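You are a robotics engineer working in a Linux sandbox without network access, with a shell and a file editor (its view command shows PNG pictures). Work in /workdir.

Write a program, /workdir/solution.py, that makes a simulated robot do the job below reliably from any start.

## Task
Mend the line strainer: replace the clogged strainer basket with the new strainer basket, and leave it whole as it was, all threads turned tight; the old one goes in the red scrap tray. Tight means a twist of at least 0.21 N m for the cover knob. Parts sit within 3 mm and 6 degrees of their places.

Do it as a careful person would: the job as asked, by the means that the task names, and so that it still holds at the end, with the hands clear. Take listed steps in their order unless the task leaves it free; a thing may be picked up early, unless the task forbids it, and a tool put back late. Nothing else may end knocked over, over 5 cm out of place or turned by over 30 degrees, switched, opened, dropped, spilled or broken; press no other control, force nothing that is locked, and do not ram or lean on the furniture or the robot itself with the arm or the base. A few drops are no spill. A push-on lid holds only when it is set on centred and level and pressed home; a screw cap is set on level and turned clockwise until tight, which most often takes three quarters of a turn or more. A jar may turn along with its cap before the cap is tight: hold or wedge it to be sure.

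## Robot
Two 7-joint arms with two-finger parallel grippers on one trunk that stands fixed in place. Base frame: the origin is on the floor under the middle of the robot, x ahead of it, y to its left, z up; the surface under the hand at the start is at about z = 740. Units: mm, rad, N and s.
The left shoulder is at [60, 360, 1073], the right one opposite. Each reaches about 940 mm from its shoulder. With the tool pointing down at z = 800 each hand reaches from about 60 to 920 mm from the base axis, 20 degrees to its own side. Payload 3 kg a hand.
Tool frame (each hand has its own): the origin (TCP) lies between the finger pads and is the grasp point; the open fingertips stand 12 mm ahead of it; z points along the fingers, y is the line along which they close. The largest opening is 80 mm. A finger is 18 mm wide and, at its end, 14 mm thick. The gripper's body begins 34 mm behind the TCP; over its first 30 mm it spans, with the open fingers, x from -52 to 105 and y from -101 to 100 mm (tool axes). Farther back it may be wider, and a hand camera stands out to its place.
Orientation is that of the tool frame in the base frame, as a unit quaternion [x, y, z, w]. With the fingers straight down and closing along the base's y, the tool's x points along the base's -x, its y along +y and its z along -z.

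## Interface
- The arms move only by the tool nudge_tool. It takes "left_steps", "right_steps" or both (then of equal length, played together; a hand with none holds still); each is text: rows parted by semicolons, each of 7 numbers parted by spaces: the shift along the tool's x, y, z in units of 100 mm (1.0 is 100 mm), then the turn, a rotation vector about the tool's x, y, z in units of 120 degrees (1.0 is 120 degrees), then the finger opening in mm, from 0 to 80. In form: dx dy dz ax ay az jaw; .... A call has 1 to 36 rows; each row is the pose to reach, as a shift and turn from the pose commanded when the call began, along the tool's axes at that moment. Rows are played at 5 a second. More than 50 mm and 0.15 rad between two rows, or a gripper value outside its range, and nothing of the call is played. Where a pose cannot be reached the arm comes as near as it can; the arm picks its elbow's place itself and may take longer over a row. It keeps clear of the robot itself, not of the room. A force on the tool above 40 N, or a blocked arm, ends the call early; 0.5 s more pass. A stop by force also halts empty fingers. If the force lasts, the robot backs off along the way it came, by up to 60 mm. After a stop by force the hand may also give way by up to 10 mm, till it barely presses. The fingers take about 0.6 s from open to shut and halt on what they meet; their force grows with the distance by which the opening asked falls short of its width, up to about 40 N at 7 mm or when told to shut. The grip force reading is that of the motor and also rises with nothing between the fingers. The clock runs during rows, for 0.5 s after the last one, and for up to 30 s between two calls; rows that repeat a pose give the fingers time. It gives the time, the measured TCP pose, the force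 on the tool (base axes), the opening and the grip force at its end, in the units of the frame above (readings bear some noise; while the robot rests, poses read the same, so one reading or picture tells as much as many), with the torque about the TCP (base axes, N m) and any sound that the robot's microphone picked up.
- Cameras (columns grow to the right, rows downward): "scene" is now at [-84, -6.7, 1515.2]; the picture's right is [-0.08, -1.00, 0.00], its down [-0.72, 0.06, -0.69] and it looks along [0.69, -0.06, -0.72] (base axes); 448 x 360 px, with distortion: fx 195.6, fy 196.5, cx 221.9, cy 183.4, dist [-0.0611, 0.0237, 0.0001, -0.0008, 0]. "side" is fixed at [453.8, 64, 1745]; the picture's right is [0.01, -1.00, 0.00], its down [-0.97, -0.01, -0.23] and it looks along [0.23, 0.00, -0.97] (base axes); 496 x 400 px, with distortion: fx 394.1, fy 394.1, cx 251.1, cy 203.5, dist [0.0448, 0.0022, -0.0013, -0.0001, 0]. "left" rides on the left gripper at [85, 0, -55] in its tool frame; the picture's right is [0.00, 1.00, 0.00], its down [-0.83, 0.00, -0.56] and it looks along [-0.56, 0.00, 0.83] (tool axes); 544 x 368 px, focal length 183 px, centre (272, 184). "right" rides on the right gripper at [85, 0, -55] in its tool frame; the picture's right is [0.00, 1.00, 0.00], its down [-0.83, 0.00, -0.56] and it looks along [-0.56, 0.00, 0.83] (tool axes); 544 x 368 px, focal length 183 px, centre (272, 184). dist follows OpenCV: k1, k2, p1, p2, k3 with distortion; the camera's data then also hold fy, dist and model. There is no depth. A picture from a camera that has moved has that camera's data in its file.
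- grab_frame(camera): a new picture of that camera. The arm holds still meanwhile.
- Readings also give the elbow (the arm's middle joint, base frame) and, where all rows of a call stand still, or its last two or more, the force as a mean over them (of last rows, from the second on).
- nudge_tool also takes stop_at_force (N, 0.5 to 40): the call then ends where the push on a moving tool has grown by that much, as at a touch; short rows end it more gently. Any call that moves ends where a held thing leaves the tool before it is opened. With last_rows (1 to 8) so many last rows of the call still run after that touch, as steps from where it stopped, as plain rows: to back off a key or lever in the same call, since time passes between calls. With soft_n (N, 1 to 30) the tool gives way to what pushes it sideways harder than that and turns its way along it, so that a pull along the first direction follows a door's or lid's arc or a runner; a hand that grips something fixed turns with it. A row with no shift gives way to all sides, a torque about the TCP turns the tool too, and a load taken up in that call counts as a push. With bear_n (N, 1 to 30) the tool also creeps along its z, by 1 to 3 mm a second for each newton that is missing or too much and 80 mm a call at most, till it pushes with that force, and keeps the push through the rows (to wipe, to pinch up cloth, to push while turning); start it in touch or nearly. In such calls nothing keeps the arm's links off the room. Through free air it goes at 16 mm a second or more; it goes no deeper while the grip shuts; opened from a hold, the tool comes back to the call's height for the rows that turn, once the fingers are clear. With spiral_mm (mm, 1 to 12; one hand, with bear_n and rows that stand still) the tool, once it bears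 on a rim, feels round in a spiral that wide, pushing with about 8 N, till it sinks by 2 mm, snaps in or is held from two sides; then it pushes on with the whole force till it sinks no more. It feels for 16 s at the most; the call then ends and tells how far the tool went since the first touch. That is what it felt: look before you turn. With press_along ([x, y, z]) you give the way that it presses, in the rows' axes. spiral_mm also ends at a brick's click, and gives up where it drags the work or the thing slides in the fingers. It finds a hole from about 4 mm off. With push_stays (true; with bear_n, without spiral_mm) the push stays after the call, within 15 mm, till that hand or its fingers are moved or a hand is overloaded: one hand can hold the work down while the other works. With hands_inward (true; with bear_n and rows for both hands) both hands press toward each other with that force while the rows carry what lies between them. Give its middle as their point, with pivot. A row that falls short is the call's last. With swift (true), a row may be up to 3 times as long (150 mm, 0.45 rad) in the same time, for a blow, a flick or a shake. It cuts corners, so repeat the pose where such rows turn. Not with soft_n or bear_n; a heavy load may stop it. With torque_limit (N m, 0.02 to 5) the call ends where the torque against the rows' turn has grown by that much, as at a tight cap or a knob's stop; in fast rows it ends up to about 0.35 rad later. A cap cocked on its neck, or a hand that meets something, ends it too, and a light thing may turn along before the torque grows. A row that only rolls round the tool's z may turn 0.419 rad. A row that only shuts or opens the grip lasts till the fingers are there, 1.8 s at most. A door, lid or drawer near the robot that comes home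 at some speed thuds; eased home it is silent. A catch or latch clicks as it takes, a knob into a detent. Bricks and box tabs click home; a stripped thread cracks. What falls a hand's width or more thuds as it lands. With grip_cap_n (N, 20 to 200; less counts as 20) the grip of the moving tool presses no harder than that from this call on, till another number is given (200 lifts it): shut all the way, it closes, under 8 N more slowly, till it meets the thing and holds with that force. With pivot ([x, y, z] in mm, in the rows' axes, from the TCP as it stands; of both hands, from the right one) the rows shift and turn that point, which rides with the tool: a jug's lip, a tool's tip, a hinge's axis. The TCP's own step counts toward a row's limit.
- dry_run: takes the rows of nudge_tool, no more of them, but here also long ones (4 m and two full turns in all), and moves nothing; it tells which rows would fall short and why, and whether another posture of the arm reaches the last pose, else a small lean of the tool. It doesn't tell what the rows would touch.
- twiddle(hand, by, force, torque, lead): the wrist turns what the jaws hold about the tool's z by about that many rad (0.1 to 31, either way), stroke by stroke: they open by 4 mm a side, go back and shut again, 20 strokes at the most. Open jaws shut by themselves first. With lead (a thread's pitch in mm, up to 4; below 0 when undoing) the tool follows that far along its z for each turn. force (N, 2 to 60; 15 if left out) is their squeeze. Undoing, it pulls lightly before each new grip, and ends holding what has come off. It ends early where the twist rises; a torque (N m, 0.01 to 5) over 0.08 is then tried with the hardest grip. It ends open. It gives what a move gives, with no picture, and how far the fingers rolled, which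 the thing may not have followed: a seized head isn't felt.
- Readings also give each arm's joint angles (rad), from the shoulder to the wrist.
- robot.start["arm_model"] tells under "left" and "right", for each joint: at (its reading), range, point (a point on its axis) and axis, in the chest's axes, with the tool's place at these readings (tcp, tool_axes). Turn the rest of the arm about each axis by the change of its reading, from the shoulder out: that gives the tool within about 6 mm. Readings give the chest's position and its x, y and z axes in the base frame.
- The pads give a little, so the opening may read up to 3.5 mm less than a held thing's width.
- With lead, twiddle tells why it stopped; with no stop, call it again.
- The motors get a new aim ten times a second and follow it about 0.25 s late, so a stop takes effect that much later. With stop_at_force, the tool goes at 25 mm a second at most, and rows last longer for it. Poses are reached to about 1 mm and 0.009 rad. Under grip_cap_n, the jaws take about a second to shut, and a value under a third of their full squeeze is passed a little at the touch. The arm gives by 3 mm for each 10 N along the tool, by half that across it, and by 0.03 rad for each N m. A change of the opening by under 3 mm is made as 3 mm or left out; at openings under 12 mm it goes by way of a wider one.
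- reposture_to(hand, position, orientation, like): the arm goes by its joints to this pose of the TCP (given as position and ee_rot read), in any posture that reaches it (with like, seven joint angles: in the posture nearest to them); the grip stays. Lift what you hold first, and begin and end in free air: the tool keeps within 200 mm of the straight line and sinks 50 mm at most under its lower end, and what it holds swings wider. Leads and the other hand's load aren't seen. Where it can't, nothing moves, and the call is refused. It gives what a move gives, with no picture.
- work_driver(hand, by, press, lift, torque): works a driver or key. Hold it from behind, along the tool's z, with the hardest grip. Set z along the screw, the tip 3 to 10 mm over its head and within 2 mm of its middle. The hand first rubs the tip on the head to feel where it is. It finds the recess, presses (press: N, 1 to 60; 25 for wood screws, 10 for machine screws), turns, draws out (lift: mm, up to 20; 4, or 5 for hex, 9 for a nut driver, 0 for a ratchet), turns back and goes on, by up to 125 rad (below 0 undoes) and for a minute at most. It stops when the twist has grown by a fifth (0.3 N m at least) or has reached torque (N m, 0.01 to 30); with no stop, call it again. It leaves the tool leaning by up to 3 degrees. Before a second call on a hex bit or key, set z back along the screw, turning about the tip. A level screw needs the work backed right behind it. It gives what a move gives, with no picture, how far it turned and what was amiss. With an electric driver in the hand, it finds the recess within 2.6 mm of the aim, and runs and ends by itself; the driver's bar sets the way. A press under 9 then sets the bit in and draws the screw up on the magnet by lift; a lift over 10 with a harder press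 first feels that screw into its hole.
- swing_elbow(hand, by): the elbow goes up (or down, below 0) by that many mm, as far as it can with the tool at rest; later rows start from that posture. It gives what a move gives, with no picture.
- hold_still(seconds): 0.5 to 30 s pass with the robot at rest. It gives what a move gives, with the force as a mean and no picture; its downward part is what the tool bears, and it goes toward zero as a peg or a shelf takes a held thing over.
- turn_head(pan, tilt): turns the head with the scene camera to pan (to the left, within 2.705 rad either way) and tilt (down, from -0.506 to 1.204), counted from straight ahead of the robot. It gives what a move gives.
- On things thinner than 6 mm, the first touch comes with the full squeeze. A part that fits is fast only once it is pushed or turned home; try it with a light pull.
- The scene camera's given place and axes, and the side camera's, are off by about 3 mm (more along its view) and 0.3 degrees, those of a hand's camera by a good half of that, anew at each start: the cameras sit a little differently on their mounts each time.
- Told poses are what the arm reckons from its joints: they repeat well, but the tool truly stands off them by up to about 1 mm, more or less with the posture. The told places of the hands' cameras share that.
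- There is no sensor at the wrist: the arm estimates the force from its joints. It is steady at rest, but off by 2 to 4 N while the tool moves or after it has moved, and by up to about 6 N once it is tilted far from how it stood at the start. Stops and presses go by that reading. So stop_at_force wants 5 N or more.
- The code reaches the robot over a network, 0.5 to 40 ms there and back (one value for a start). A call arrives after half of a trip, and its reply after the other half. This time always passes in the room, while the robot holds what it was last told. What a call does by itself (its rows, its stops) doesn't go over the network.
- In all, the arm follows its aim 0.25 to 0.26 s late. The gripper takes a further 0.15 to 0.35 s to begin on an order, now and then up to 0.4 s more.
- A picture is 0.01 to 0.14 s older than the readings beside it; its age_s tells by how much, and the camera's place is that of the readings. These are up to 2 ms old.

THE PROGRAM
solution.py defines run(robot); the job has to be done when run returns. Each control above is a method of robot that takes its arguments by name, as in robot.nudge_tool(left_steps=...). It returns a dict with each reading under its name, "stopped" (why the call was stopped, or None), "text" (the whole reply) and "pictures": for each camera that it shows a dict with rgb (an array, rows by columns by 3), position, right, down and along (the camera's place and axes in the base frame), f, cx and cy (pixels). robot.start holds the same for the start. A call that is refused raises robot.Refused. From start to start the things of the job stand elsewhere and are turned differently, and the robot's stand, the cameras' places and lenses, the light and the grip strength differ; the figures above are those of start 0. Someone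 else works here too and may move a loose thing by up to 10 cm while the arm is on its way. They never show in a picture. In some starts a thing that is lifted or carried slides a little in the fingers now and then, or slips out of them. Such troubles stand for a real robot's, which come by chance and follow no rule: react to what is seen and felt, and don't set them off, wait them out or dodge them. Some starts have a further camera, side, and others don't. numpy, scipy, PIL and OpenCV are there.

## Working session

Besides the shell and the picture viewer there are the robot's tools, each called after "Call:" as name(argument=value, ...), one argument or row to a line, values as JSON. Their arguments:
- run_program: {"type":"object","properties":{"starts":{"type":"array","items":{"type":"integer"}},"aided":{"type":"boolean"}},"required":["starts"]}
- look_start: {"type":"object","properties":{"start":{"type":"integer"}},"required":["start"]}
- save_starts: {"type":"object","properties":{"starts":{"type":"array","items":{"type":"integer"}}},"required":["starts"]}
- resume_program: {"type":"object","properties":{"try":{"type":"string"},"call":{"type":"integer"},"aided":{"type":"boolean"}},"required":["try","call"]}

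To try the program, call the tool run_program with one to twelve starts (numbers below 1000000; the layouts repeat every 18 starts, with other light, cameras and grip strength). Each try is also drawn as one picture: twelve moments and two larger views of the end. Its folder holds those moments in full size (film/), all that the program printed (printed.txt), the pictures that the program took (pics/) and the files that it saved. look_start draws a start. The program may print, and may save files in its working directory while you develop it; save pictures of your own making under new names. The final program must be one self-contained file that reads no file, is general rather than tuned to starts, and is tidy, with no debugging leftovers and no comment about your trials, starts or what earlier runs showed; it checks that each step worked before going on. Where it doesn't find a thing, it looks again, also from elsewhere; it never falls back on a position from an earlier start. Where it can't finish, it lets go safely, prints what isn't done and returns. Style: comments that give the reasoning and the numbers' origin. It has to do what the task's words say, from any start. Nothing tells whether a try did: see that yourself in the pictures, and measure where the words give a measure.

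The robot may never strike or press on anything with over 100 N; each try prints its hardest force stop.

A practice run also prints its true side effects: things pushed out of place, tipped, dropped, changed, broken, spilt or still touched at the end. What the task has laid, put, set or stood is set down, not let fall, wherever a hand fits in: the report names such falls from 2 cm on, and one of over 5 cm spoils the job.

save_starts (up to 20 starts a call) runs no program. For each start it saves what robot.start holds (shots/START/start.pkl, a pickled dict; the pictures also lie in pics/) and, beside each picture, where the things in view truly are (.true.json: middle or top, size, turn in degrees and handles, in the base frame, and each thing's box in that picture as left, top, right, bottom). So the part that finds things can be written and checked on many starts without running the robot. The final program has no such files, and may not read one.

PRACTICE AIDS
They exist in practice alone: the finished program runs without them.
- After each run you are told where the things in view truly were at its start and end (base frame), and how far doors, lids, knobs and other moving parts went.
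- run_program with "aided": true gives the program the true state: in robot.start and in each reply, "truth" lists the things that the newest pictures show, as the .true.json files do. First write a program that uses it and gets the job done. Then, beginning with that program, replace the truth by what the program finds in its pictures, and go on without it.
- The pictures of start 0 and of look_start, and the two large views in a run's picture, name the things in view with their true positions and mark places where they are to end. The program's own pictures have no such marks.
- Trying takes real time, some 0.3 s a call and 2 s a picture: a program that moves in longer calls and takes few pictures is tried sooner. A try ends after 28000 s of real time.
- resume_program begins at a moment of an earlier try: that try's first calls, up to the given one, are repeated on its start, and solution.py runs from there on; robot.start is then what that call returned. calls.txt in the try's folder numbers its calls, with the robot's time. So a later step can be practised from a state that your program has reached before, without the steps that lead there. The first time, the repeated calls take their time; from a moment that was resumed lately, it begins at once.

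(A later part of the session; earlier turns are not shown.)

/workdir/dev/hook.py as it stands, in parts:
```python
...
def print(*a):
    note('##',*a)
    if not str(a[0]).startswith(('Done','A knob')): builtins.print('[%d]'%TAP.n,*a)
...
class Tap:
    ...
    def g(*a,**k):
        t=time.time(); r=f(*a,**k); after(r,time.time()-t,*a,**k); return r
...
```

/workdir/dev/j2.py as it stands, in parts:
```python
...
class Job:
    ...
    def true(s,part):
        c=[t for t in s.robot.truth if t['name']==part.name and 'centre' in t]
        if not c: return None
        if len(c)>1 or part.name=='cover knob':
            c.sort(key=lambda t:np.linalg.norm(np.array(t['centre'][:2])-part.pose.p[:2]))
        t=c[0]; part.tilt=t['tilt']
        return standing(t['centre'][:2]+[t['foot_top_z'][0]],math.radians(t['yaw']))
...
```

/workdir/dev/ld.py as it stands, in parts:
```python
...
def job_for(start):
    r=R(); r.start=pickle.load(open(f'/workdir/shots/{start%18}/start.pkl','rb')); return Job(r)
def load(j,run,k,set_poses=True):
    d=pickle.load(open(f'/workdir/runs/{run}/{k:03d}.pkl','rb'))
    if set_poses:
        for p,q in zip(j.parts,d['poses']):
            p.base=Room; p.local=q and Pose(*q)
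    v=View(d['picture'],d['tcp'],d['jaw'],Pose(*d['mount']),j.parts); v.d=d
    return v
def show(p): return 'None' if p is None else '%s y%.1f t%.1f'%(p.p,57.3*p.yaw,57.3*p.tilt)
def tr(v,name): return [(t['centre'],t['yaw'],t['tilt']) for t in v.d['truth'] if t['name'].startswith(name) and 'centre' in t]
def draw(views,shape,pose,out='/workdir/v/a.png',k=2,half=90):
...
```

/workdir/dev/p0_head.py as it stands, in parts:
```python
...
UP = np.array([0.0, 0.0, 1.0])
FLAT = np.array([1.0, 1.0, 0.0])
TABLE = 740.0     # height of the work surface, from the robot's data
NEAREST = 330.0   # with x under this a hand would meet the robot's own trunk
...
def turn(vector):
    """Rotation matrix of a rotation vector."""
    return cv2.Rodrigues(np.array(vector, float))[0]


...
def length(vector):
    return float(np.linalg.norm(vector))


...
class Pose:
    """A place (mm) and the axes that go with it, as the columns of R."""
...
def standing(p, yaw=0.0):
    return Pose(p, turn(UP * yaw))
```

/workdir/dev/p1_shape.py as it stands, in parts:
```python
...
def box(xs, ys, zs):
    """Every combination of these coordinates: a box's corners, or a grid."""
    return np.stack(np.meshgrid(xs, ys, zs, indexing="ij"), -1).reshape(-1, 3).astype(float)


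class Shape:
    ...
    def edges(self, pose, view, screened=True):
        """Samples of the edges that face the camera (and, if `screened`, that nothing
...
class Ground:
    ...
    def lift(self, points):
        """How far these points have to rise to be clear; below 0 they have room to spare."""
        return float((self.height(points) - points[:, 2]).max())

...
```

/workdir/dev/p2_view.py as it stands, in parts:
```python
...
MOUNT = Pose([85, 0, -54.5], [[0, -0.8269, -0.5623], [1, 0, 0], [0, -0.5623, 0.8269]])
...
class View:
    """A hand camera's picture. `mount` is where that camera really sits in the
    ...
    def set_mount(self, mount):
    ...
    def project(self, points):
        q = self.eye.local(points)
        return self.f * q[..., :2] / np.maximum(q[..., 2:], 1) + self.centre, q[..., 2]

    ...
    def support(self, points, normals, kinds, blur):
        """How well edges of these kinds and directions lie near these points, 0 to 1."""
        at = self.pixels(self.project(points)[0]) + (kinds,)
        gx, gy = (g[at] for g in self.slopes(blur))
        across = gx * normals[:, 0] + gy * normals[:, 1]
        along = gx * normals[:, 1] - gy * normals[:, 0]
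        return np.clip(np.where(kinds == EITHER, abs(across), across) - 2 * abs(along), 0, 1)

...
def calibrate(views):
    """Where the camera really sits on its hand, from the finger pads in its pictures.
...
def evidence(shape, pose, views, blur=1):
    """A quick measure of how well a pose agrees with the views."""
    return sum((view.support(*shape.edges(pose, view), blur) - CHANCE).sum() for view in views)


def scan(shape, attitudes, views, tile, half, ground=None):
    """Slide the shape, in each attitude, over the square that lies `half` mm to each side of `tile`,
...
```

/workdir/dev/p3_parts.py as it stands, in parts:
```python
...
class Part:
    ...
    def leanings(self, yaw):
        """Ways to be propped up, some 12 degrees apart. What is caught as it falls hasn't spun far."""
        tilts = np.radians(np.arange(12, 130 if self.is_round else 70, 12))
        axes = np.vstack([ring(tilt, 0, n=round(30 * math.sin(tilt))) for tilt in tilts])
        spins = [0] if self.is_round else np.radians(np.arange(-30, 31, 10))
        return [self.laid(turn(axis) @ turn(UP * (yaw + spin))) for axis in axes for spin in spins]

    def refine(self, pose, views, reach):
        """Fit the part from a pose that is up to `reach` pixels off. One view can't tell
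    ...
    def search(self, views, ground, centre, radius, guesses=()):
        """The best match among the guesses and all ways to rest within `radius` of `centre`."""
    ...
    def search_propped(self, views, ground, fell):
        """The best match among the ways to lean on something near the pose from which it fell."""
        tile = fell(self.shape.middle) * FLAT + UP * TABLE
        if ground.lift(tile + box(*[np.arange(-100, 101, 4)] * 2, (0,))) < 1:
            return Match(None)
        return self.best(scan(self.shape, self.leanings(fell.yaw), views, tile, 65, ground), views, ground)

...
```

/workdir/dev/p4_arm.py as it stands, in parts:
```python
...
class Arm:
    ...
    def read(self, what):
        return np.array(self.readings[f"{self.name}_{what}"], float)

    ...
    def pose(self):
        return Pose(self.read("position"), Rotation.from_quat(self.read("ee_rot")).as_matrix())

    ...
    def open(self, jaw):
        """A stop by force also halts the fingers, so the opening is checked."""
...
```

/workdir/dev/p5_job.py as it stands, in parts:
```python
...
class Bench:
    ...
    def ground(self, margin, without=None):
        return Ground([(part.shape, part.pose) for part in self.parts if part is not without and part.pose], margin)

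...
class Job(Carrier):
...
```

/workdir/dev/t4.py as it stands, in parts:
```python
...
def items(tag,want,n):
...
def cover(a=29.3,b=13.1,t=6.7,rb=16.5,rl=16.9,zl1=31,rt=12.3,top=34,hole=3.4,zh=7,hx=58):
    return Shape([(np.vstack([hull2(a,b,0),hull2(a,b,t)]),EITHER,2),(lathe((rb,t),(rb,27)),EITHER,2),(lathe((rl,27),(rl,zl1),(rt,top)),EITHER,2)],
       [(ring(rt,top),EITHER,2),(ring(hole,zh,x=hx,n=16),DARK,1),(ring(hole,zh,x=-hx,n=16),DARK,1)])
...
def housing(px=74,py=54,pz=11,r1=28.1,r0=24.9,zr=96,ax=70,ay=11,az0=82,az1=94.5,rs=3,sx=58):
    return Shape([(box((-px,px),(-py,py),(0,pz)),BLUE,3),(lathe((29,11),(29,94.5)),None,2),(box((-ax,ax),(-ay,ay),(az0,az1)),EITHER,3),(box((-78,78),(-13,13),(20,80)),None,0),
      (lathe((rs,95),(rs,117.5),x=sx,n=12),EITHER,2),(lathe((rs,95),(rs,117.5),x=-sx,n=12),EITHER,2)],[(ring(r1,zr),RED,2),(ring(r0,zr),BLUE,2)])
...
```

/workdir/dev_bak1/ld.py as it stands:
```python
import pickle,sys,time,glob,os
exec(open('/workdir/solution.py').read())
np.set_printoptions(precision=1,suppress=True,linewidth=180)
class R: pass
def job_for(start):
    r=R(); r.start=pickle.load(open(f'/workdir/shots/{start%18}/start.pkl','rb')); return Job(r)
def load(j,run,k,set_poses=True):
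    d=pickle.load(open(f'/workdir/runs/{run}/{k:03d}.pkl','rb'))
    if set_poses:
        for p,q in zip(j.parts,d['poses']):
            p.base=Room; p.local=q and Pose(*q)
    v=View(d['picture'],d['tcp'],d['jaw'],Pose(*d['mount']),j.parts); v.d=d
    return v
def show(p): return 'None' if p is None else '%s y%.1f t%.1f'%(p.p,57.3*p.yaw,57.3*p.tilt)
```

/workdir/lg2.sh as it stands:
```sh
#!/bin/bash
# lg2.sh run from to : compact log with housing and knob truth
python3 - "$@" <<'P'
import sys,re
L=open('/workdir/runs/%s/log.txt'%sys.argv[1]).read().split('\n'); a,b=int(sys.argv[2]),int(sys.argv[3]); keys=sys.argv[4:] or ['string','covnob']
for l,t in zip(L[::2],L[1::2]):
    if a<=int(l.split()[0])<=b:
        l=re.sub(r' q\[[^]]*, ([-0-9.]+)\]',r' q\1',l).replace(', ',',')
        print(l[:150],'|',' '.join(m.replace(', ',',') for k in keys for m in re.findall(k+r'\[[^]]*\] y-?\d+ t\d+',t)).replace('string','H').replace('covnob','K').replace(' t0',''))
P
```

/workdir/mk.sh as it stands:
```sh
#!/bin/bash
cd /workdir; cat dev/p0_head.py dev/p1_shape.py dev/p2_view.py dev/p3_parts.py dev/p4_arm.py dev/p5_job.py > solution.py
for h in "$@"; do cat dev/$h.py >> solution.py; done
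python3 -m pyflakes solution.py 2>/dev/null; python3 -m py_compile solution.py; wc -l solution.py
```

Call:
run_program(
  starts=[212,213,214,215,216,217,218,219],
  aided=true,
)

```text
start 212: the program ran to its end; ended at 822 s after 431 calls; force stops 0; side effects: none; picture: runs/032_start212/film.png
truly, at the start (base frame, mm): new strainer basket middle [680.0, 279.0, 789.0], turned 127.0 degrees; strainer cover middle [720.0, 150.0, 853.0], turned -90.0 degrees; cover knob middle [720.0, 208.0, 852.0], turned -90.0 degrees; cover knob middle [720.0, 92.0, 852.0], turned -90.0 degrees; red scrap tray top [689.0, -63.0, 744.0], turned -117.0 degrees; red scrap tray middle [689.0, -63.0, 755.0], turned -117.0 degrees; leaflet middle [943.0, 65.0, 873.0], turned -87.0 degrees; strainer housing middle [720.0, 150.0, 799.0], turned -90.0 degrees
truly, at the end (base frame, mm): new strainer basket middle [717.0, 149.0, 811.0], turned 125.0 degrees; strainer cover middle [717.0, 149.0, 853.0], turned -92.0 degrees; cover knob middle [719.0, 207.0, 852.0], turned -16.0 degrees; cover knob middle [715.0, 91.0, 852.0], turned -21.0 degrees; clogged strainer basket middle [687.0, -62.0, 793.0], turned -102.0 degrees; red scrap tray top [689.0, -63.0, 744.0], turned -117.0 degrees; strainer housing middle [717.0, 149.0, 799.0], turned -92.0 degrees
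[157] INJECTED DROP clogged basket [719.  152.3 805.7] y90.0 t0.2
[159] Trying again: the clogged basket slipped out of the fingers
[237] INJECTED DROP knob [719.2  92.9 851.9] y89.4 t0.1

start 213: the program ran to its end; ended at 982 s after 489 calls; force stops 0; side effects: none; picture: runs/032_start213/film.png
truly, at the start (base frame, mm): new strainer basket middle [618.0, 11.0, 789.0], turned -114.0 degrees; strainer cover middle [720.0, 0.0, 853.0], turned -90.0 degrees; cover knob middle [720.0, 58.0, 852.0], turned -90.0 degrees; cover knob middle [720.0, -58.0, 852.0], turned -90.0 degrees; red scrap tray top [717.0, -204.0, 744.0], turned -72.0 degrees; strainer housing middle [720.0, 0.0, 799.0], turned -90.0 degrees; red scrap tray middle [717.0, -204.0, 755.0], turned -72.0 degrees
truly, at the end (base frame, mm): new strainer basket middle [718.0, 0.0, 811.0], turned -114.0 degrees; strainer cover middle [719.0, 0.0, 853.0], turned -91.0 degrees; cover knob middle [719.0, 58.0, 852.0], turned -21.0 degrees; cover knob middle [719.0, -58.0, 852.0], turned -19.0 degrees; clogged strainer basket middle [715.0, -206.0, 793.0], turned -106.0 degrees; red scrap tray top [717.0, -204.0, 744.0], turned -72.0 degrees; red scrap tray middle [717.0, -204.0, 755.0], turned -72.0 degrees
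[62] INJECTED DROP knob [719.7 139.5 743.2] y60.3 t0.5
[142] INJECTED DROP knob [599.4 -79.6 767.8] y89.8 t1.3
[144] Trying again: the knob slipped out of the fingers
[195] INJECTED DROP clogged basket [719.    0.3 844.1] y90.0 t0.4
[197] Trying again: the clogged basket slipped out of the fingers

start 214: the program ran to its end; ended at 899 s after 458 calls; force stops 0; side effects: none; picture: runs/032_start214/film.png
truly, at the start (base frame, mm): new strainer basket middle [537.0, 43.0, 789.0], turned 54.0 degrees; strainer cover middle [720.0, 50.0, 853.0], turned -90.0 degrees; cover knob middle [720.0, 108.0, 852.0], turned -90.0 degrees; cover knob middle [720.0, -8.0, 852.0], turned -90.0 degrees; red scrap tray top [794.0, -183.0, 744.0], turned -86.0 degrees; strainer housing middle [720.0, 50.0, 799.0], turned -90.0 degrees; red scrap tray middle [794.0, -183.0, 755.0], turned -86.0 degrees
truly, at the end (base frame, mm): new strainer basket middle [720.0, 50.0, 811.0], turned 39.0 degrees; strainer cover middle [720.0, 51.0, 853.0], turned -91.0 degrees; cover knob middle [721.0, 109.0, 852.0], turned -15.0 degrees; cover knob middle [719.0, -7.0, 852.0], turned -1.0 degrees; clogged strainer basket middle [792.0, -183.0, 793.0], turned -101.0 degrees; red scrap tray top [794.0, -183.0, 744.0], turned -86.0 degrees
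[201] INJECTED DROP cover [673.4 102.  874.2] y89.5 t0.1
[203] Trying again: the cover slipped out of the fingers
[363] INJECTED DROP knob [719.4 107.3 861.3] y90.3 t0.0

start 215: the program ran to its end; ended at 902 s after 445 calls; force stops 0; side effects: none; picture: runs/032_start215/film.png
truly, at the start (base frame, mm): new strainer basket middle [850.0, 140.0, 789.0], turned 130.0 degrees; strainer cover middle [720.0, 0.0, 853.0], turned -90.0 degrees; cover knob middle [720.0, 58.0, 852.0], turned -90.0 degrees; cover knob middle [720.0, -58.0, 852.0], turned -90.0 degrees; red scrap tray top [804.0, -234.0, 744.0], turned -62.0 degrees; strainer housing middle [720.0, 0.0, 799.0], turned -90.0 degrees; red scrap tray middle [804.0, -234.0, 755.0], turned -62.0 degrees
truly, at the end (base frame, mm): new strainer basket middle [720.0, 0.0, 811.0], turned 115.0 degrees; strainer cover middle [720.0, -1.0, 853.0], turned -91.0 degrees; cover knob middle [720.0, 57.0, 852.0], turned -33.0 degrees; cover knob middle [719.0, -59.0, 852.0], turned -178.0 degrees; clogged strainer basket middle [802.0, -235.0, 793.0], turned -108.0 degrees; red scrap tray top [804.0, -234.0, 744.0], turned -62.0 degrees
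[132] INJECTED DROP knob [707.4 -82.6 879.5] y92.7 t0.3
[134] Trying again: the knob slipped out of the fingers

start 216: the program ran to its end; ended at 858 s after 436 calls; force stops 0; side effects: none; picture: runs/032_start216/film.png
truly, at the start (base frame, mm): new strainer basket middle [595.0, 159.0, 789.0], turned 168.0 degrees; strainer cover middle [720.0, 50.0, 853.0], turned -90.0 degrees; cover knob middle [720.0, 108.0, 852.0], turned -90.0 degrees; cover knob middle [720.0, -8.0, 852.0], turned -90.0 degrees; red scrap tray top [704.0, -138.0, 744.0], turned -111.0 degrees; strainer housing middle [720.0, 50.0, 799.0], turned -90.0 degrees; red scrap tray middle [704.0, -138.0, 755.0], turned -111.0 degrees
truly, at the end (base frame, mm): new strainer basket middle [718.0, 51.0, 811.0], turned 153.0 degrees; strainer cover middle [719.0, 49.0, 853.0], turned -91.0 degrees; cover knob middle [719.0, 108.0, 852.0], turned -45.0 degrees; cover knob middle [719.0, -8.0, 852.0], turned -24.0 degrees; clogged strainer basket middle [705.0, -138.0, 793.0], turned -97.0 degrees; red scrap tray top [704.0, -138.0, 744.0], turned -111.0 degrees
[146] INJECTED DROP cover [519.9  48.9 761.9] y89.9 t0.3
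[148] Trying again: the cover slipped out of the fingers

start 217: the program ran to its end; ended at 1306 s after 568 calls; force stops 0; side effects: none; picture: runs/032_start217/film.png
truly, at the start (base frame, mm): new strainer basket middle [541.0, 130.0, 789.0], turned 115.0 degrees; strainer cover middle [720.0, 100.0, 853.0], turned -90.0 degrees; cover knob middle [720.0, 158.0, 852.0], turned -90.0 degrees; cover knob middle [720.0, 42.0, 852.0], turned -90.0 degrees; red scrap tray top [610.0, -143.0, 744.0], turned -117.0 degrees; red scrap tray middle [610.0, -143.0, 755.0], turned -117.0 degrees; strainer housing middle [720.0, 100.0, 799.0], turned -90.0 degrees
truly, at the end (base frame, mm): new strainer basket middle [718.0, 100.0, 811.0], turned 130.0 degrees; strainer cover middle [720.0, 100.0, 853.0], turned -90.0 degrees; cover knob middle [719.0, 158.0, 852.0], turned -85.0 degrees; cover knob middle [720.0, 42.0, 852.0], turned 137.0 degrees; clogged strainer basket middle [608.0, -142.0, 793.0], turned -118.0 degrees; red scrap tray top [610.0, -143.0, 744.0], turned -117.0 degrees; red scrap tray middle [610.0, -143.0, 755.0], turned -117.0 degrees
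[62] INJECTED DROP knob [720.7 240.  787. ] y45.1 t0.2
[64] Trying again: the knob slipped out of the fingers
[84] Trying again: the fingers missed the knob
[174] INJECTED DROP knob [663.1  40.6 855.1] y90.1 t0.2
[176] Trying again: the knob slipped out of the fingers
[199] INJECTED DROP knob [558.5  30.5 811.9] y-8.3 t128.0
[201] Trying again: the knob slipped out of the fingers

start 218: the program ran to its end; ended at 1302 s after 300 calls; force stops 0; side effects: none; picture: runs/032_start218/film.png
truly, at the start (base frame, mm): new strainer basket middle [577.0, 142.0, 789.0], turned 175.0 degrees; strainer cover middle [770.0, 150.0, 853.0], turned -90.0 degrees; cover knob middle [770.0, 208.0, 852.0], turned -90.0 degrees; cover knob middle [770.0, 92.0, 852.0], turned -90.0 degrees; red scrap tray top [642.0, -65.0, 744.0], turned -59.0 degrees; red scrap tray middle [642.0, -65.0, 755.0], turned -59.0 degrees; strainer housing middle [770.0, 150.0, 799.0], turned -90.0 degrees
truly, at the end (base frame, mm): new strainer basket middle [577.0, 142.0, 789.0], turned 175.0 degrees; strainer cover middle [784.0, -15.0, 766.0], turned -113.0 degrees; cover knob middle [770.0, 290.0, 749.0], turned -15.0 degrees; cover knob middle [766.0, 19.0, 751.0], turned 134.0 degrees; clogged strainer basket middle [770.0, 150.0, 811.0], turned -90.0 degrees; red scrap tray top [642.0, -65.0, 744.0], turned -59.0 degrees
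[144] INJECTED DROP cover [769.3  45.6 880.6] y89.6 t0.1
[146] Trying again: the cover slipped out of the fingers
[181] Trying again: no hand can take the cover where it lies
[191] Trying again: no hand can take the cover where it lies
[201] Trying again: no hand can take the cover where it lies
[212] Trying again: no hand can take the cover where it lies
[222] Trying again: no hand can take the cover where it lies
[233] Trying again: no hand can take the cover where it lies
[268] Trying again: no hand can take the cover where it lies
[288] Trying again: no hand can take the cover where it lies
[298] Trying again: no hand can take the cover where it lies
[298] Giving up: it didn't work in 10 tries. Not done: take off the cover; put the clogged basket in the scrap tray; put the new basket in the housing; put the cover back; screw the second knob tight; screw the first knob tight; see that the clogged basket is still in the tray.

start 219: the program ran to its end; ended at 819 s after 452 calls; force stops 0; side effects: none; picture: runs/032_start219/film.png
truly, at the start (base frame, mm): new strainer basket middle [843.0, 272.0, 789.0], turned 7.0 degrees; strainer cover middle [720.0, 50.0, 853.0], turned -90.0 degrees; cover knob middle [720.0, 108.0, 852.0], turned -90.0 degrees; cover knob middle [720.0, -8.0, 852.0], turned -90.0 degrees; red scrap tray top [614.0, -164.0, 744.0], turned -87.0 degrees; red scrap tray middle [614.0, -164.0, 755.0], turned -87.0 degrees; strainer housing middle [720.0, 50.0, 799.0], turned -90.0 degrees
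truly, at the end (base frame, mm): new strainer basket middle [719.0, 50.0, 811.0], turned -22.0 degrees; strainer cover middle [720.0, 50.0, 853.0], turned -90.0 degrees; cover knob middle [720.0, 107.0, 852.0], turned -15.0 degrees; cover knob middle [720.0, -9.0, 852.0], turned -19.0 degrees; clogged strainer basket middle [614.0, -164.0, 793.0], turned -102.0 degrees; red scrap tray top [614.0, -164.0, 744.0], turned -87.0 degrees; red scrap tray middle [614.0, -164.0, 755.0], turned -87.0 degrees
[72] INJECTED DROP knob [720.4 191.2 739.6] y59.9 t0.3
```

```bash
cd /workdir && python3 dev/tw2.py 032 | sed 's/last[-0-9 ]*//g'; sed -n '/INJECTED/,$p' runs/032_start218/out.txt | head -24 | cut -c1-190; grep "route cover" runs/032_start218/out.txt | cut -c1-150; ./lg2.sh 032_start218 146 147 strver covnob | cut -c150-; ls runs/032_start218/*.pkl | wc -l
```

```text
212 past 48 told 0.30 | past 46 told 0.40 
213 past 47 told 0.37 | past 47 told 0.30 
214 past 36 told 0.31 | past 44 told 0.30 
215 past 46 told 0.38 | past 49 told 0.41 
216 past 45 told 0.30 | past 44 told 0.34 
217 past 49 told 0.31 | past 37 told 0.30 
218 
219 past 48 told 0.37 | past 44 told 0.34 
[144 t321] ## INJECTED DROP cover [769.3  45.6 880.6] y89.6 t0.1
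[146 t324] ## Trying again: the cover slipped out of the fingers
[154 t344]   search cover pic 17 s0.35 f117 [695.2 -26.4 784.1] y116.6 t123.0 err [-76.5  -4.1   8.9] truetilt 20 31s
[157 t378]   search cover pic 18 s0.37 f231 [769.9 148.6 828.1] y90.7 t0.0 err [-14.1 163.6  79. ] truetilt 20 92s
[159 t412]   search cover pic 19 s0.37 f97 [956.9 -66.6 769.9] y-84.3 t116.0 err [157.8 -53.1  -3.5] truetilt 20 80s
[161 t447]   search cover pic 20 s0.37 f144 [769.  145.9 833.2] y104.6 t0.0 err [-15.  160.9  84.2] truetilt 20 59s
[163 t483]   search cover pic 21 s0.37 f50 [1060.  -160.1  769.3] y164.6 t116.0 err [ 280.  -130.4   -4.2] truetilt 20 54s
[165 t518]   search cover pic 22 s0.38 f125 [698.1 -28.9 758. ] y119.0 t99.4 err [-71.6  -5.3 -10.8] truetilt 20 54s
[167 t554]   search cover pic 23 s0.46 f111 [969.8 -63.7 773.4] y-70.7 t133.8 err [173.7 -50.6  -4.3] truetilt 20 54s
[173 t600]   search cover pic 25 s0.42 f62 [977.8 -68.9 775.5] y77.4 t163.1 err [189.  -55.2  -6.7] truetilt 20 1s
[173 t600]   accept cover pic 25 False s0.43 f64 [959.9 -67.9 766.3] y109.3 t145.8 err [166.5 -54.2 -13.7] truetilt 20
[176 t616]   search cover pic 26 s0.64 f51 [1035.8 -118.2  769.5] y102.8 t110.5 err [267.2 -99.5  -2.4] truetilt 20 56s
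[181 t663]   search cover pic 28 s0.56 f70 [1074.5 -100.5  765. ] y21.3 t106.3 err [ 297.7 -100.1   -5.7] truetilt 20 1s
[181 t663]   accept cover pic 28 True s0.56 f70 [1074.5 -100.5  765. ] y21.3 t106.3 err [ 297.7 -100.1   -5.7] truetilt 20
[181 t663] ## Trying again: no hand can take the cover where it lies
[187 t684]   search cover pic 30 s0.50 f92 [1027.9 -109.6  769.1] y30.7 t116.0 err [ 251.6 -107.7   -4.3] truetilt 20 9s
[191 t705]   search cover pic 32 s0.58 f73 [1067.9 -104.5  759.7] y-158.6 t84.8 err [277.8 -73.7  -4.7] truetilt 20 1s
[191 t705]   accept cover pic 32 True s0.58 f73 [1067.9 -104.5  759.7] y21.4 t84.8 err [277.8 -73.7  -4.7] truetilt 20
[191 t705] ## Trying again: no hand can take the cover where it lies
[197 t726]   search cover pic 34 s0.50 f93 [1028.2 -110.5  772.5] y28.2 t115.7 err [ 252.4 -108.3   -0.8] truetilt 20 8s
[201 t747]   search cover pic 36 s0.64 f77 [1067.1 -104.   770.4] y21.9 t107.6 err [ 289.6 -103.7   -0.7] truetilt 20 1s
[201 t747]   accept cover pic 36 True s0.64 f77 [1067.1 -104.   770.4] y21.9 t107.6 err [ 289.6 -103.7   -0.7] truetilt 20
[201 t747] ## Trying again: no hand can take the cover where it lies
[207 t767]   search cover pic 38 s0.49 f141 [960.9  37.3 766.7] y84.3 t116.4 err [192.   50.2  -6.9] truetilt 20 8s
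[134 t296]  route cover right lean 30->30 roll 0.4->0.8 h 26.0 to [ 769.7 -210.8  740. ] y90.0 t0.0 1.7s
] y134 t20
] y134 t20
73
```

```bash
cd /workdir && ./mk.sh >/dev/null; cat > /tmp/b.py <<'E'
exec(open('/workdir/dev/ld.py').read())
j=job_for(218); V=[load(j,'032_start218',k) for k in (16,17)]
print(tr(V[0],'strainer cover'),tr(V[0],'cover knob'),[show(p.pose) for p in j.knobs])
ims=[]
for v in V:
    c=v.project(np.array([784,-15,766.]))[0].astype(int); im=(255*(v.rgb/255)**.7).astype(np.uint8)
    im=cv2.copyMakeBorder(im,90,90,90,90,0)[c[1]:c[1]+180,c[0]:c[0]+180]; ims.append(cv2.resize(im,None,fx=2.5,fy=2.5,interpolation=cv2.INTER_CUBIC))
cv2.imwrite('v/a.png',np.hstack(ims)[...,::-1])
last=standing([769.3,45.6,880.6],math.radians(89.6))
t=time.time(); m=j.cover.search_propped(V,j.ground(0),last); print(show(m.pose),m.share,m.found,time.time()-t)
E
python3 /tmp/b.py
```

```text
[([784.0, -15.0, 766.0], -113.0, 20)] [([770.0, 290.0, 749.0], -15.0, 0), ([766.0, 19.0, 751.0], 134.0, 20)] ['[769.5 290.1 740. ] y44.9 t0.0', '[770.    9.6 740. ] y149.6 t0.0']
[724.3  -6.3 773.5] y102.5 t63.4 0.3177570093457944 102 13.859431266784668
```

View /workdir/v/a.png

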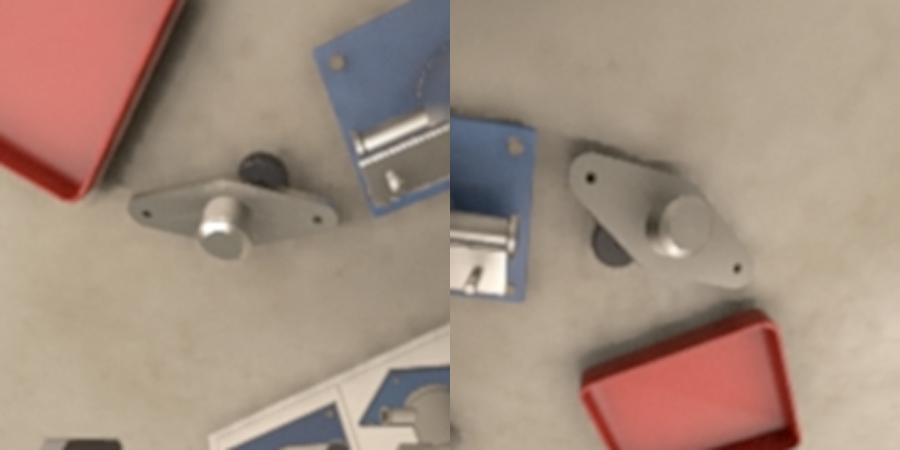

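```bash
cd /workdir && cat > /tmp/b.py <<'E'
exec(open('/workdir/dev/ld.py').read())
j=job_for(218); V=[load(j,'032_start218',k) for k in (16,17)]
last=standing([769.3,45.6,880.6],math.radians(89.6)); c=j.cover; g=j.ground(0)
best=None
for a in range(0,360,30):
  for dz in (0,8):
    R=turn(0.35*np.array([math.cos(a/57.3),math.sin(a/57.3),0]))@turn(UP*math.radians(67)); p=Pose(np.array([784,-15,766.-dz])-R@c.shape.middle,R)
    m=c.refine(p,V,6)
    if best is None or m.merit>best.merit: best=m
print(show(best.pose),best.share,best.found,'mid',best.pose(c.shape.middle),'lift',g.lift(best.pose(c.shape.skin)), 'ev',[evidence(c.shape,best.pose,V,b) for b in (1,2,3)])
tile=last(c.shape.middle)*FLAT+UP*TABLE
leads=scan(c.shape,c.leanings(last.yaw),V,tile,65,g)
for k,(s,p,b) in enumerate(leads):
    d=length(p(c.shape.middle)-best.pose(c.shape.middle))
    if k<5 or (d<15 and k<400): print(k,'%.2f'%s,show(p),b,'d%.0f'%d,'ev%.0f'%evidence(c.shape,p,V,b))
    if k>120: break
for b in (1,2,3):
  print([ '%.2f'%v.support(*c.shape.edges(best.pose,v,False),b).mean() for v in V])
draw(V,c.shape,best.pose)
E
python3 /tmp/b.py | head -40
```

```text
[779.  -11.5 750.3] y66.4 t20.7 0.7135549872122762 279 mid [783.7 -15.2 766.2] lift 4.282104842644458 ev [np.float64(160.7121427489874), np.float64(140.6400178148376), np.float64(101.48307763484893)]
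0 0.58 [716.4 -11.1 765.1] y122.1 t60.0 3 d80 ev109
1 0.50 [718.   -8.5 765.2] y115.2 t60.0 3 d80 ev94
2 0.49 [722.   -5.4 772.4] y111.5 t60.0 3 d75 ev92
3 0.48 [716.4  -5.4 765.1] y117.0 t60.0 3 d80 ev106
4 0.47 [705.9 -19.1 767.4] y128.8 t60.0 3 d69 ev72
11 0.44 [786.5 -12.  754.4] y60.2 t12.0 3 d5 ev79
17 0.40 [784.7  -8.1 761.6] y61.8 t24.0 3 d14 ev74
18 0.40 [786.1  -3.1 757.1] y67.8 t36.0 3 d14 ev79
27 0.37 [786.5 -12.  754.3] y70.2 t12.0 3 d5 ev74
29 0.36 [783.1 -10.3 753.8] y68.8 t24.0 3 d6 ev76
38 0.34 [780.8 -15.5 749.3] y59.6 t12.0 3 d6 ev53
41 0.34 [780.4 -12.  749. ] y69.4 t12.0 3 d2 ev51
50 0.33 [780.4 -12.  756.4] y59.6 t12.0 3 d7 ev64
56 0.32 [777.5 -10.3 755.5] y59.6 t24.0 3 d5 ev66
59 0.32 [783.4 -10.2 755.9] y69.2 t12.0 3 d6 ev62
64 0.32 [777.8 -17.3 758.1] y59.0 t12.0 3 d11 ev50
75 0.30 [774.8  -8.8 757.5] y59.7 t36.0 3 d5 ev59
82 0.30 [783.7 -11.5 755.2] y59.6 t24.0 3 d10 ev52
91 0.29 [784.7 -13.7 753.5] y71.2 t24.0 3 d7 ev50
100 0.29 [780.   -7.8 760.2] y67.1 t24.0 3 d10 ev64
101 0.29 [772.  -14.2 762.3] y61.5 t48.0 3 d9 ev49
121 0.28 [783.4 -10.2 756. ] y59.0 t12.0 3 d7 ev60
['0.68', '0.56']
['0.65', '0.49']
['0.52', '0.41']
```

```bash
cd /workdir && head -4 runs/032_start218/out.txt | cut -c1-150; grep -h "search leaflet" runs/0{28,29,32}_*/out.txt | cut -c28-90 | awk '{print $2,$3}' | tr '\n' ';'; ls runs/032_start218/pics | head -5
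```

```text
[0 t0]   search scrap tray pic 0 s0.91 f136 [639.4 -66.  740. ] y120.5 t0.0 err [-2.6 -1.  -0.5] truetilt 0 8s
[0 t0]   search housing pic 0 s0.52 f169 [767.5 148.4 740. ] y90.2 t0.0 err [-2.5 -1.6  6. ] truetilt 0 104s
[0 t0]   search leaflet pic 0 s0.52 f50 [623.  481.2 740. ] y-0.1 t0.0  5s
[0 t0]   search new basket pic 0 s0.66 f122 [575.2 139.8 740. ] y0.0 t0.0 err [-1.8 -2.2  0.7] truetilt 0 6s
s0.60 f96;s1.00 f77;s0.81 f86;s0.59 f132;s0.74 f121;s0.75 f186;s1.00 f87;s0.76 f121;s0.58 f149;s0.72 f133;s0.74 f136;s0.68 f104;s0.87 f105;s1.00 f80;s0.81 f92;s0.73 f135;s1.00 f80;s0.57 f173;s0.53 f133;s0.80 f117;s0.59 f152;s0.25 f26;s0.76 f117;s0.61 f162;s0.52 f50;s0.22 f8;000_left.json
000_left.png
000_right.json
000_right.png
000_scene.json
```

```bash
cd /workdir && grep "search leaflet" runs/0{28,29,32}_*/out.txt | awk '{print $1,$7,$8}' | sed 's/runs.//; s/.out.txt:.0//' | awk '$2<"s0.58"'; python3 - <<'E'
import cv2,numpy as np
rows=[]
for r in ('032_start218','032_start219','032_start215'):
    rows.append(np.hstack([cv2.resize(cv2.imread(f'/workdir/runs/{r}/pics/000_{c}.png'),(408,276),interpolation=cv2.INTER_AREA) for c in ('left','right','scene')]))
cv2.imwrite('/workdir/v/a.png',np.vstack(rows))
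E
```

```text
029_start211 s0.57 f173
032_start212 s0.53 f133
032_start215 s0.25 f26
032_start218 s0.52 f50
032_start219 s0.22 f8
```

View /workdir/v/a.png

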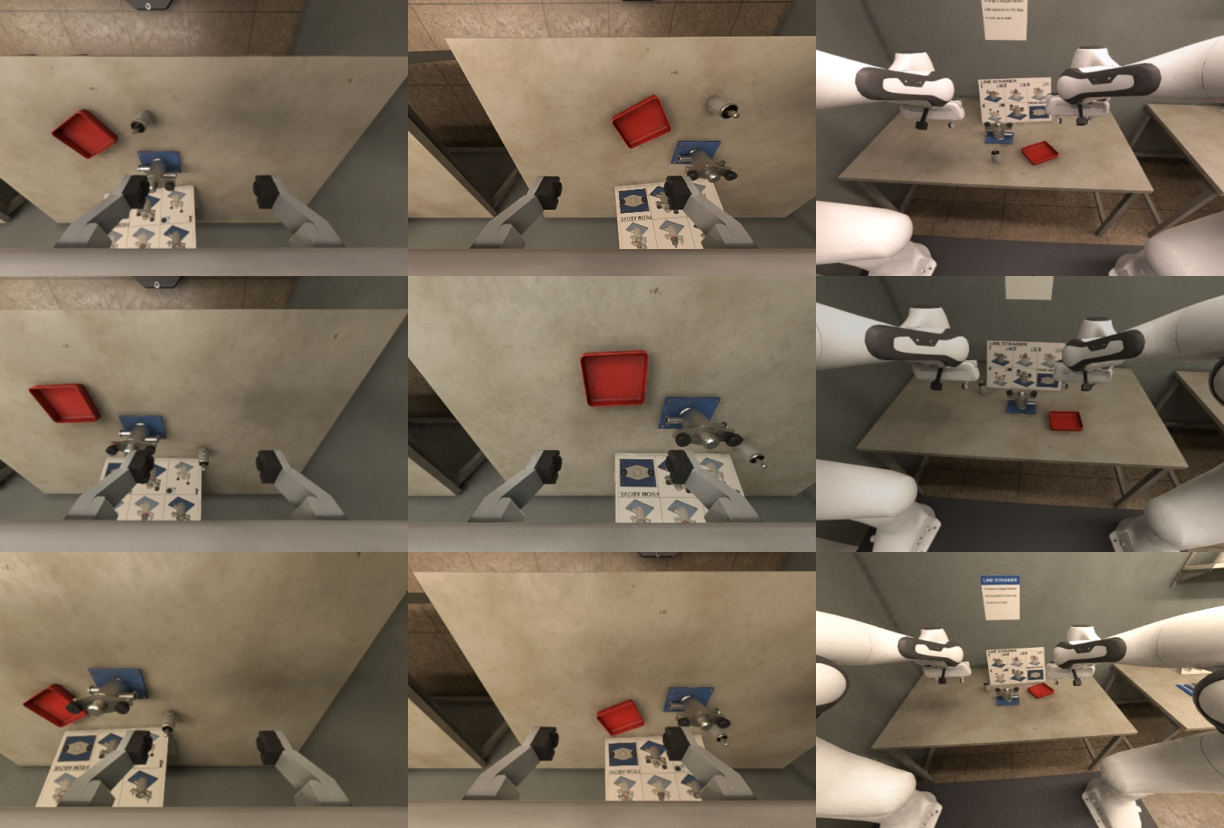

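Call:
save_starts(
  starts=[211,212,215,218,219,293,311,329,347,365,300,301,302,303,304,305,306,307,308,309],
)

```text
shots/211: start.pkl, pics/000_scene.true.json, pics/000_right.true.json, pics/000_left.true.json, pics/000_side.true.json
shots/212: start.pkl, pics/000_scene.true.json, pics/000_right.true.json, pics/000_left.true.json, pics/000_side.true.json
shots/215: start.pkl, pics/000_scene.true.json, pics/000_right.true.json, pics/000_left.true.json, pics/000_side.true.json
shots/218: start.pkl, pics/000_scene.true.json, pics/000_right.true.json, pics/000_left.true.json, pics/000_side.true.json
shots/219: start.pkl, pics/000_scene.true.json, pics/000_right.true.json, pics/000_left.true.json, pics/000_side.true.json
shots/293: start.pkl, pics/000_scene.true.json, pics/000_right.true.json, pics/000_left.true.json, pics/000_side.true.json
shots/311: start.pkl, pics/000_scene.true.json, pics/000_right.true.json, pics/000_left.true.json, pics/000_side.true.json
shots/329: start.pkl, pics/000_scene.true.json, pics/000_right.true.json, pics/000_left.true.json, pics/000_side.true.json
shots/347: start.pkl, pics/000_scene.true.json, pics/000_right.true.json, pics/000_left.true.json, pics/000_side.true.json
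shots/365: start.pkl, pics/000_scene.true.json, pics/000_right.true.json, pics/000_left.true.json, pics/000_side.true.json
shots/300: start.pkl, pics/000_scene.true.json, pics/000_right.true.json, pics/000_left.true.json, pics/000_side.true.json
shots/301: start.pkl, pics/000_scene.true.json, pics/000_right.true.json, pics/000_left.true.json, pics/000_side.true.json
shots/302: start.pkl, pics/000_scene.true.json, pics/000_right.true.json, pics/000_left.true.json, pics/000_side.true.json
shots/303: start.pkl, pics/000_scene.true.json, pics/000_right.true.json, pics/000_left.true.json, pics/000_side.true.json
shots/304: start.pkl, pics/000_scene.true.json, pics/000_right.true.json, pics/000_left.true.json, pics/000_side.true.json
shots/305: start.pkl, pics/000_scene.true.json, pics/000_right.true.json, pics/000_left.true.json, pics/000_side.true.json
shots/306: start.pkl, pics/000_scene.true.json, pics/000_right.true.json, pics/000_left.true.json, pics/000_side.true.json
shots/307: start.pkl, pics/000_scene.true.json, pics/000_right.true.json, pics/000_left.true.json, pics/000_side.true.json
shots/308: start.pkl, pics/000_scene.true.json, pics/000_right.true.json, pics/000_left.true.json, pics/000_side.true.json
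shots/309: start.pkl, pics/000_scene.true.json, pics/000_right.true.json, pics/000_left.true.json, pics/000_side.true.json
```

```bash
cd /workdir && cat > /tmp/c.py <<'E'
exec(open('/workdir/dev/ld.py').read())
import json
def J(s):
    r=R(); r.start=pickle.load(open(f'/workdir/shots/{s}/start.pkl','rb')); return Job(r)
def truth(s):
    T=[]
    for f in glob.glob(f'/workdir/shots/{s}/pics/*.true.json'):
        d=json.load(open(f)); T+=d if isinstance(d,list) else d.get('things',[])
    return T
if __name__=='__main__':
  j=J(215); P=j.robot.start['pictures']['scene']; print({k:(v if np.size(v)<9 else np.shape(v)) for k,v in P.items()})
  print([t for t in truth(215) if t['name']=='leaflet'][:1])
  for s in (215,218,219):
    j=J(s); V=[]
    for arm in j.arms:
        v=View(j.robot.start['pictures'][arm.name],arm.pose.p,80,MOUNT,j.parts); v.set_mount(calibrate([v])[0]); V.append(v)
    t=[t for t in truth(s) if t['name']=='leaflet' and 'centre' in t]
    if t:
        m=j.leaflet.refine(standing(np.array(t[0]['centre'])*FLAT+UP*TABLE,math.radians(t[0]['yaw']+180)),V,8); print(s,t[0]['centre'],t[0]['yaw'],show(m.pose),m.share,m.found)
    m=j.leaflet.search(V,j.ground(0),sum(v.eye(UP*400) for v in V)/2,450); print('   ',show(m.pose),m.share,m.found, sum(v.eye(UP*400) for v in V)/2)
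E
python3 /tmp/c.py
```

```text
{'position': array([ -80.2,   -6.5, 1522.4]), 'right': array([-0.1, -1. ,  0. ]), 'down': array([-0.7,  0.1, -0.8]), 'along': array([ 0.7, -0.1, -0.7]), 'f': 185.3, 'cx': 221.9, 'cy': 183.4, 'fy': 186.1, 'dist': array([-0.1,  0. ,  0. , -0. ,  0. ]), 'model': 'radial', 'age_s': 0.039, 'rgb': (360, 448, 3)}
[]
    [1029.   -80.3  740. ] y94.1 t0.0 0.6228571428571429 109 [679.6  -5.3 786.9]
    [1038.9   76.1  740. ] y97.5 t0.0 0.6829268292682927 84 [639.6  78.8 800.6]
    [1003.    47.6  740. ] y89.3 t0.0 0.7025316455696202 111 [669.2  50.1 778.4]
```

```bash
cd /workdir && cat > /tmp/d.py <<'E'
__name__='x'; exec(open('/tmp/c.py').read())
for s,h in ((215,(720,0)),(218,(770,150)),(219,(720,50))):
    j=J(s); V=[]
    for arm in j.arms:
        v=View(j.robot.start['pictures'][arm.name],arm.pose.p,80,MOUNT,j.parts); v.set_mount(calibrate([v])[0]); V.append(v)
    j.housing.pose=standing([*h,740],1.571); g=j.ground(0); c=sum(v.eye(UP*400) for v in V)/2; L=j.leaflet
    m=L.search(V,g,c,450); print(s,show(m.pose),m.share,m.found)
    rests=L.rests(); half=105; steps=np.arange(-2,3)*210
    leads=[l for tile in box(steps,steps,(TABLE,))+c*FLAT if tile[0]>NEAREST for l in scan(L.shape,rests,V,tile,half)[:3]]
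    for sc,p,b in sorted(leads,key=lambda l:-l[0])[:7]: print('   %.2f'%sc,show(p),b,'lift %.0f'%g.lift(p(L.shape.skin)),'ev %.0f'%evidence(L.shape,p,V,b), '-> %.2f'%L.refine(p,V,2+2*b).share)
E
python3 /tmp/d.py
```

```text
215 [1029.   -80.3  740. ] y94.1 t0.0 0.6228571428571429 109
   0.29 [1166.5 -320.3  740. ] y150.0 t0.0 4 lift 0 ev 18 -> 0.25
   0.28 [1128.3 -339.4  740. ] y140.0 t0.0 4 lift 0 ev 7 -> 0.06
   0.24 [1166.5 -282.2  740. ] y160.0 t0.0 4 lift 0 ev 19 -> 0.22
   0.21 [1185.6 -339.4  740. ] y150.0 t0.0 4 lift 0 ev 13 -> 0.24
   0.20 [772.3 186.1 740. ] y170.0 t0.0 4 lift 0 ev 7 -> 0.15
   0.20 [919.6 -20.3 740. ] y110.0 t0.0 4 lift 0 ev 43 -> 0.21
   0.20 [1109.2  118.8  740. ] y160.0 t0.0 4 lift 0 ev 23 -> 0.17
218 [1038.9   76.1  740. ] y97.5 t0.0 0.7049180327868853 86
   0.24 [626.5 485.7 740. ] y0.0 t0.0 4 lift 0 ev 49 -> 0.52
   0.16 [639.6 -13.1 740. ] y10.0 t0.0 4 lift 118 ev 27 -> 0.16
   0.15 [639.6 -26.2 740. ] y170.0 t0.0 4 lift 0 ev 43 -> 0.28
   0.13 [1031.    69.3  740. ] y100.0 t0.0 4 lift 0 ev 63 -> 0.70
   0.13 [1126.5  298.3  740. ] y170.0 t0.0 4 lift 0 ev 18 -> 0.16
   0.13 [1107.4  183.8  740. ] y0.0 t0.0 4 lift 0 ev 21 -> 0.38
   0.11 [626.5  39.4 740. ] y0.0 t0.0 4 lift 118 ev 60 -> 0.38
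219 [1003.    47.6  740. ] y89.3 t0.0 0.7025316455696202 111
   0.20 [1001.7   50.1  740. ] y90.0 t0.0 4 lift 0 ev 100 -> 0.70
   0.18 [984.2  50.1 740. ] y90.0 t0.0 4 lift 0 ev 78 -> 0.70
   0.16 [1106.7  155.1  740. ] y0.0 t0.0 4 lift 0 ev 32 -> 0.47
   0.16 [1036.7  225.1  740. ] y30.0 t0.0 4 lift 0 ev -3 -> 0.19
   0.12 [1019.2  137.6  740. ] y170.0 t0.0 4 lift 0 ev -11 -> 0.16
   0.12 [592.2 407.1 740. ] y170.0 t0.0 4 lift 0 ev 48 -> 0.32
   0.11 [954.2 155.1 740. ] y10.0 t0.0 4 lift 11 ev -0 -> 0.12
```

```bash
cd /workdir && cat > /tmp/d.py <<'E'
__name__='x'; exec(open('/tmp/c.py').read())
S=sorted(int(os.path.basename(d)) for d in glob.glob('/workdir/shots/*'))
T={}
for s in S:
    t=[t for t in truth(s) if t['name']=='leaflet' and 'centre' in t]
    if t: T[s%18]=(t[0]['centre'][:2],t[0]['yaw'])
print(sorted(T.items()))
E
python3 /tmp/d.py; python3 - <<'E'
import cv2,numpy as np
cv2.imwrite('/workdir/v/a.png',np.hstack([cv2.resize(cv2.imread(f'/workdir/shots/5/pics/000_{c}.png'),(408,276),interpolation=cv2.INTER_AREA) for c in ('left','right','scene')]))
E
```

```text
[(9, ([945.0, 192.0], -78.0)), (14, ([943.0, 65.0], -87.0))]
```

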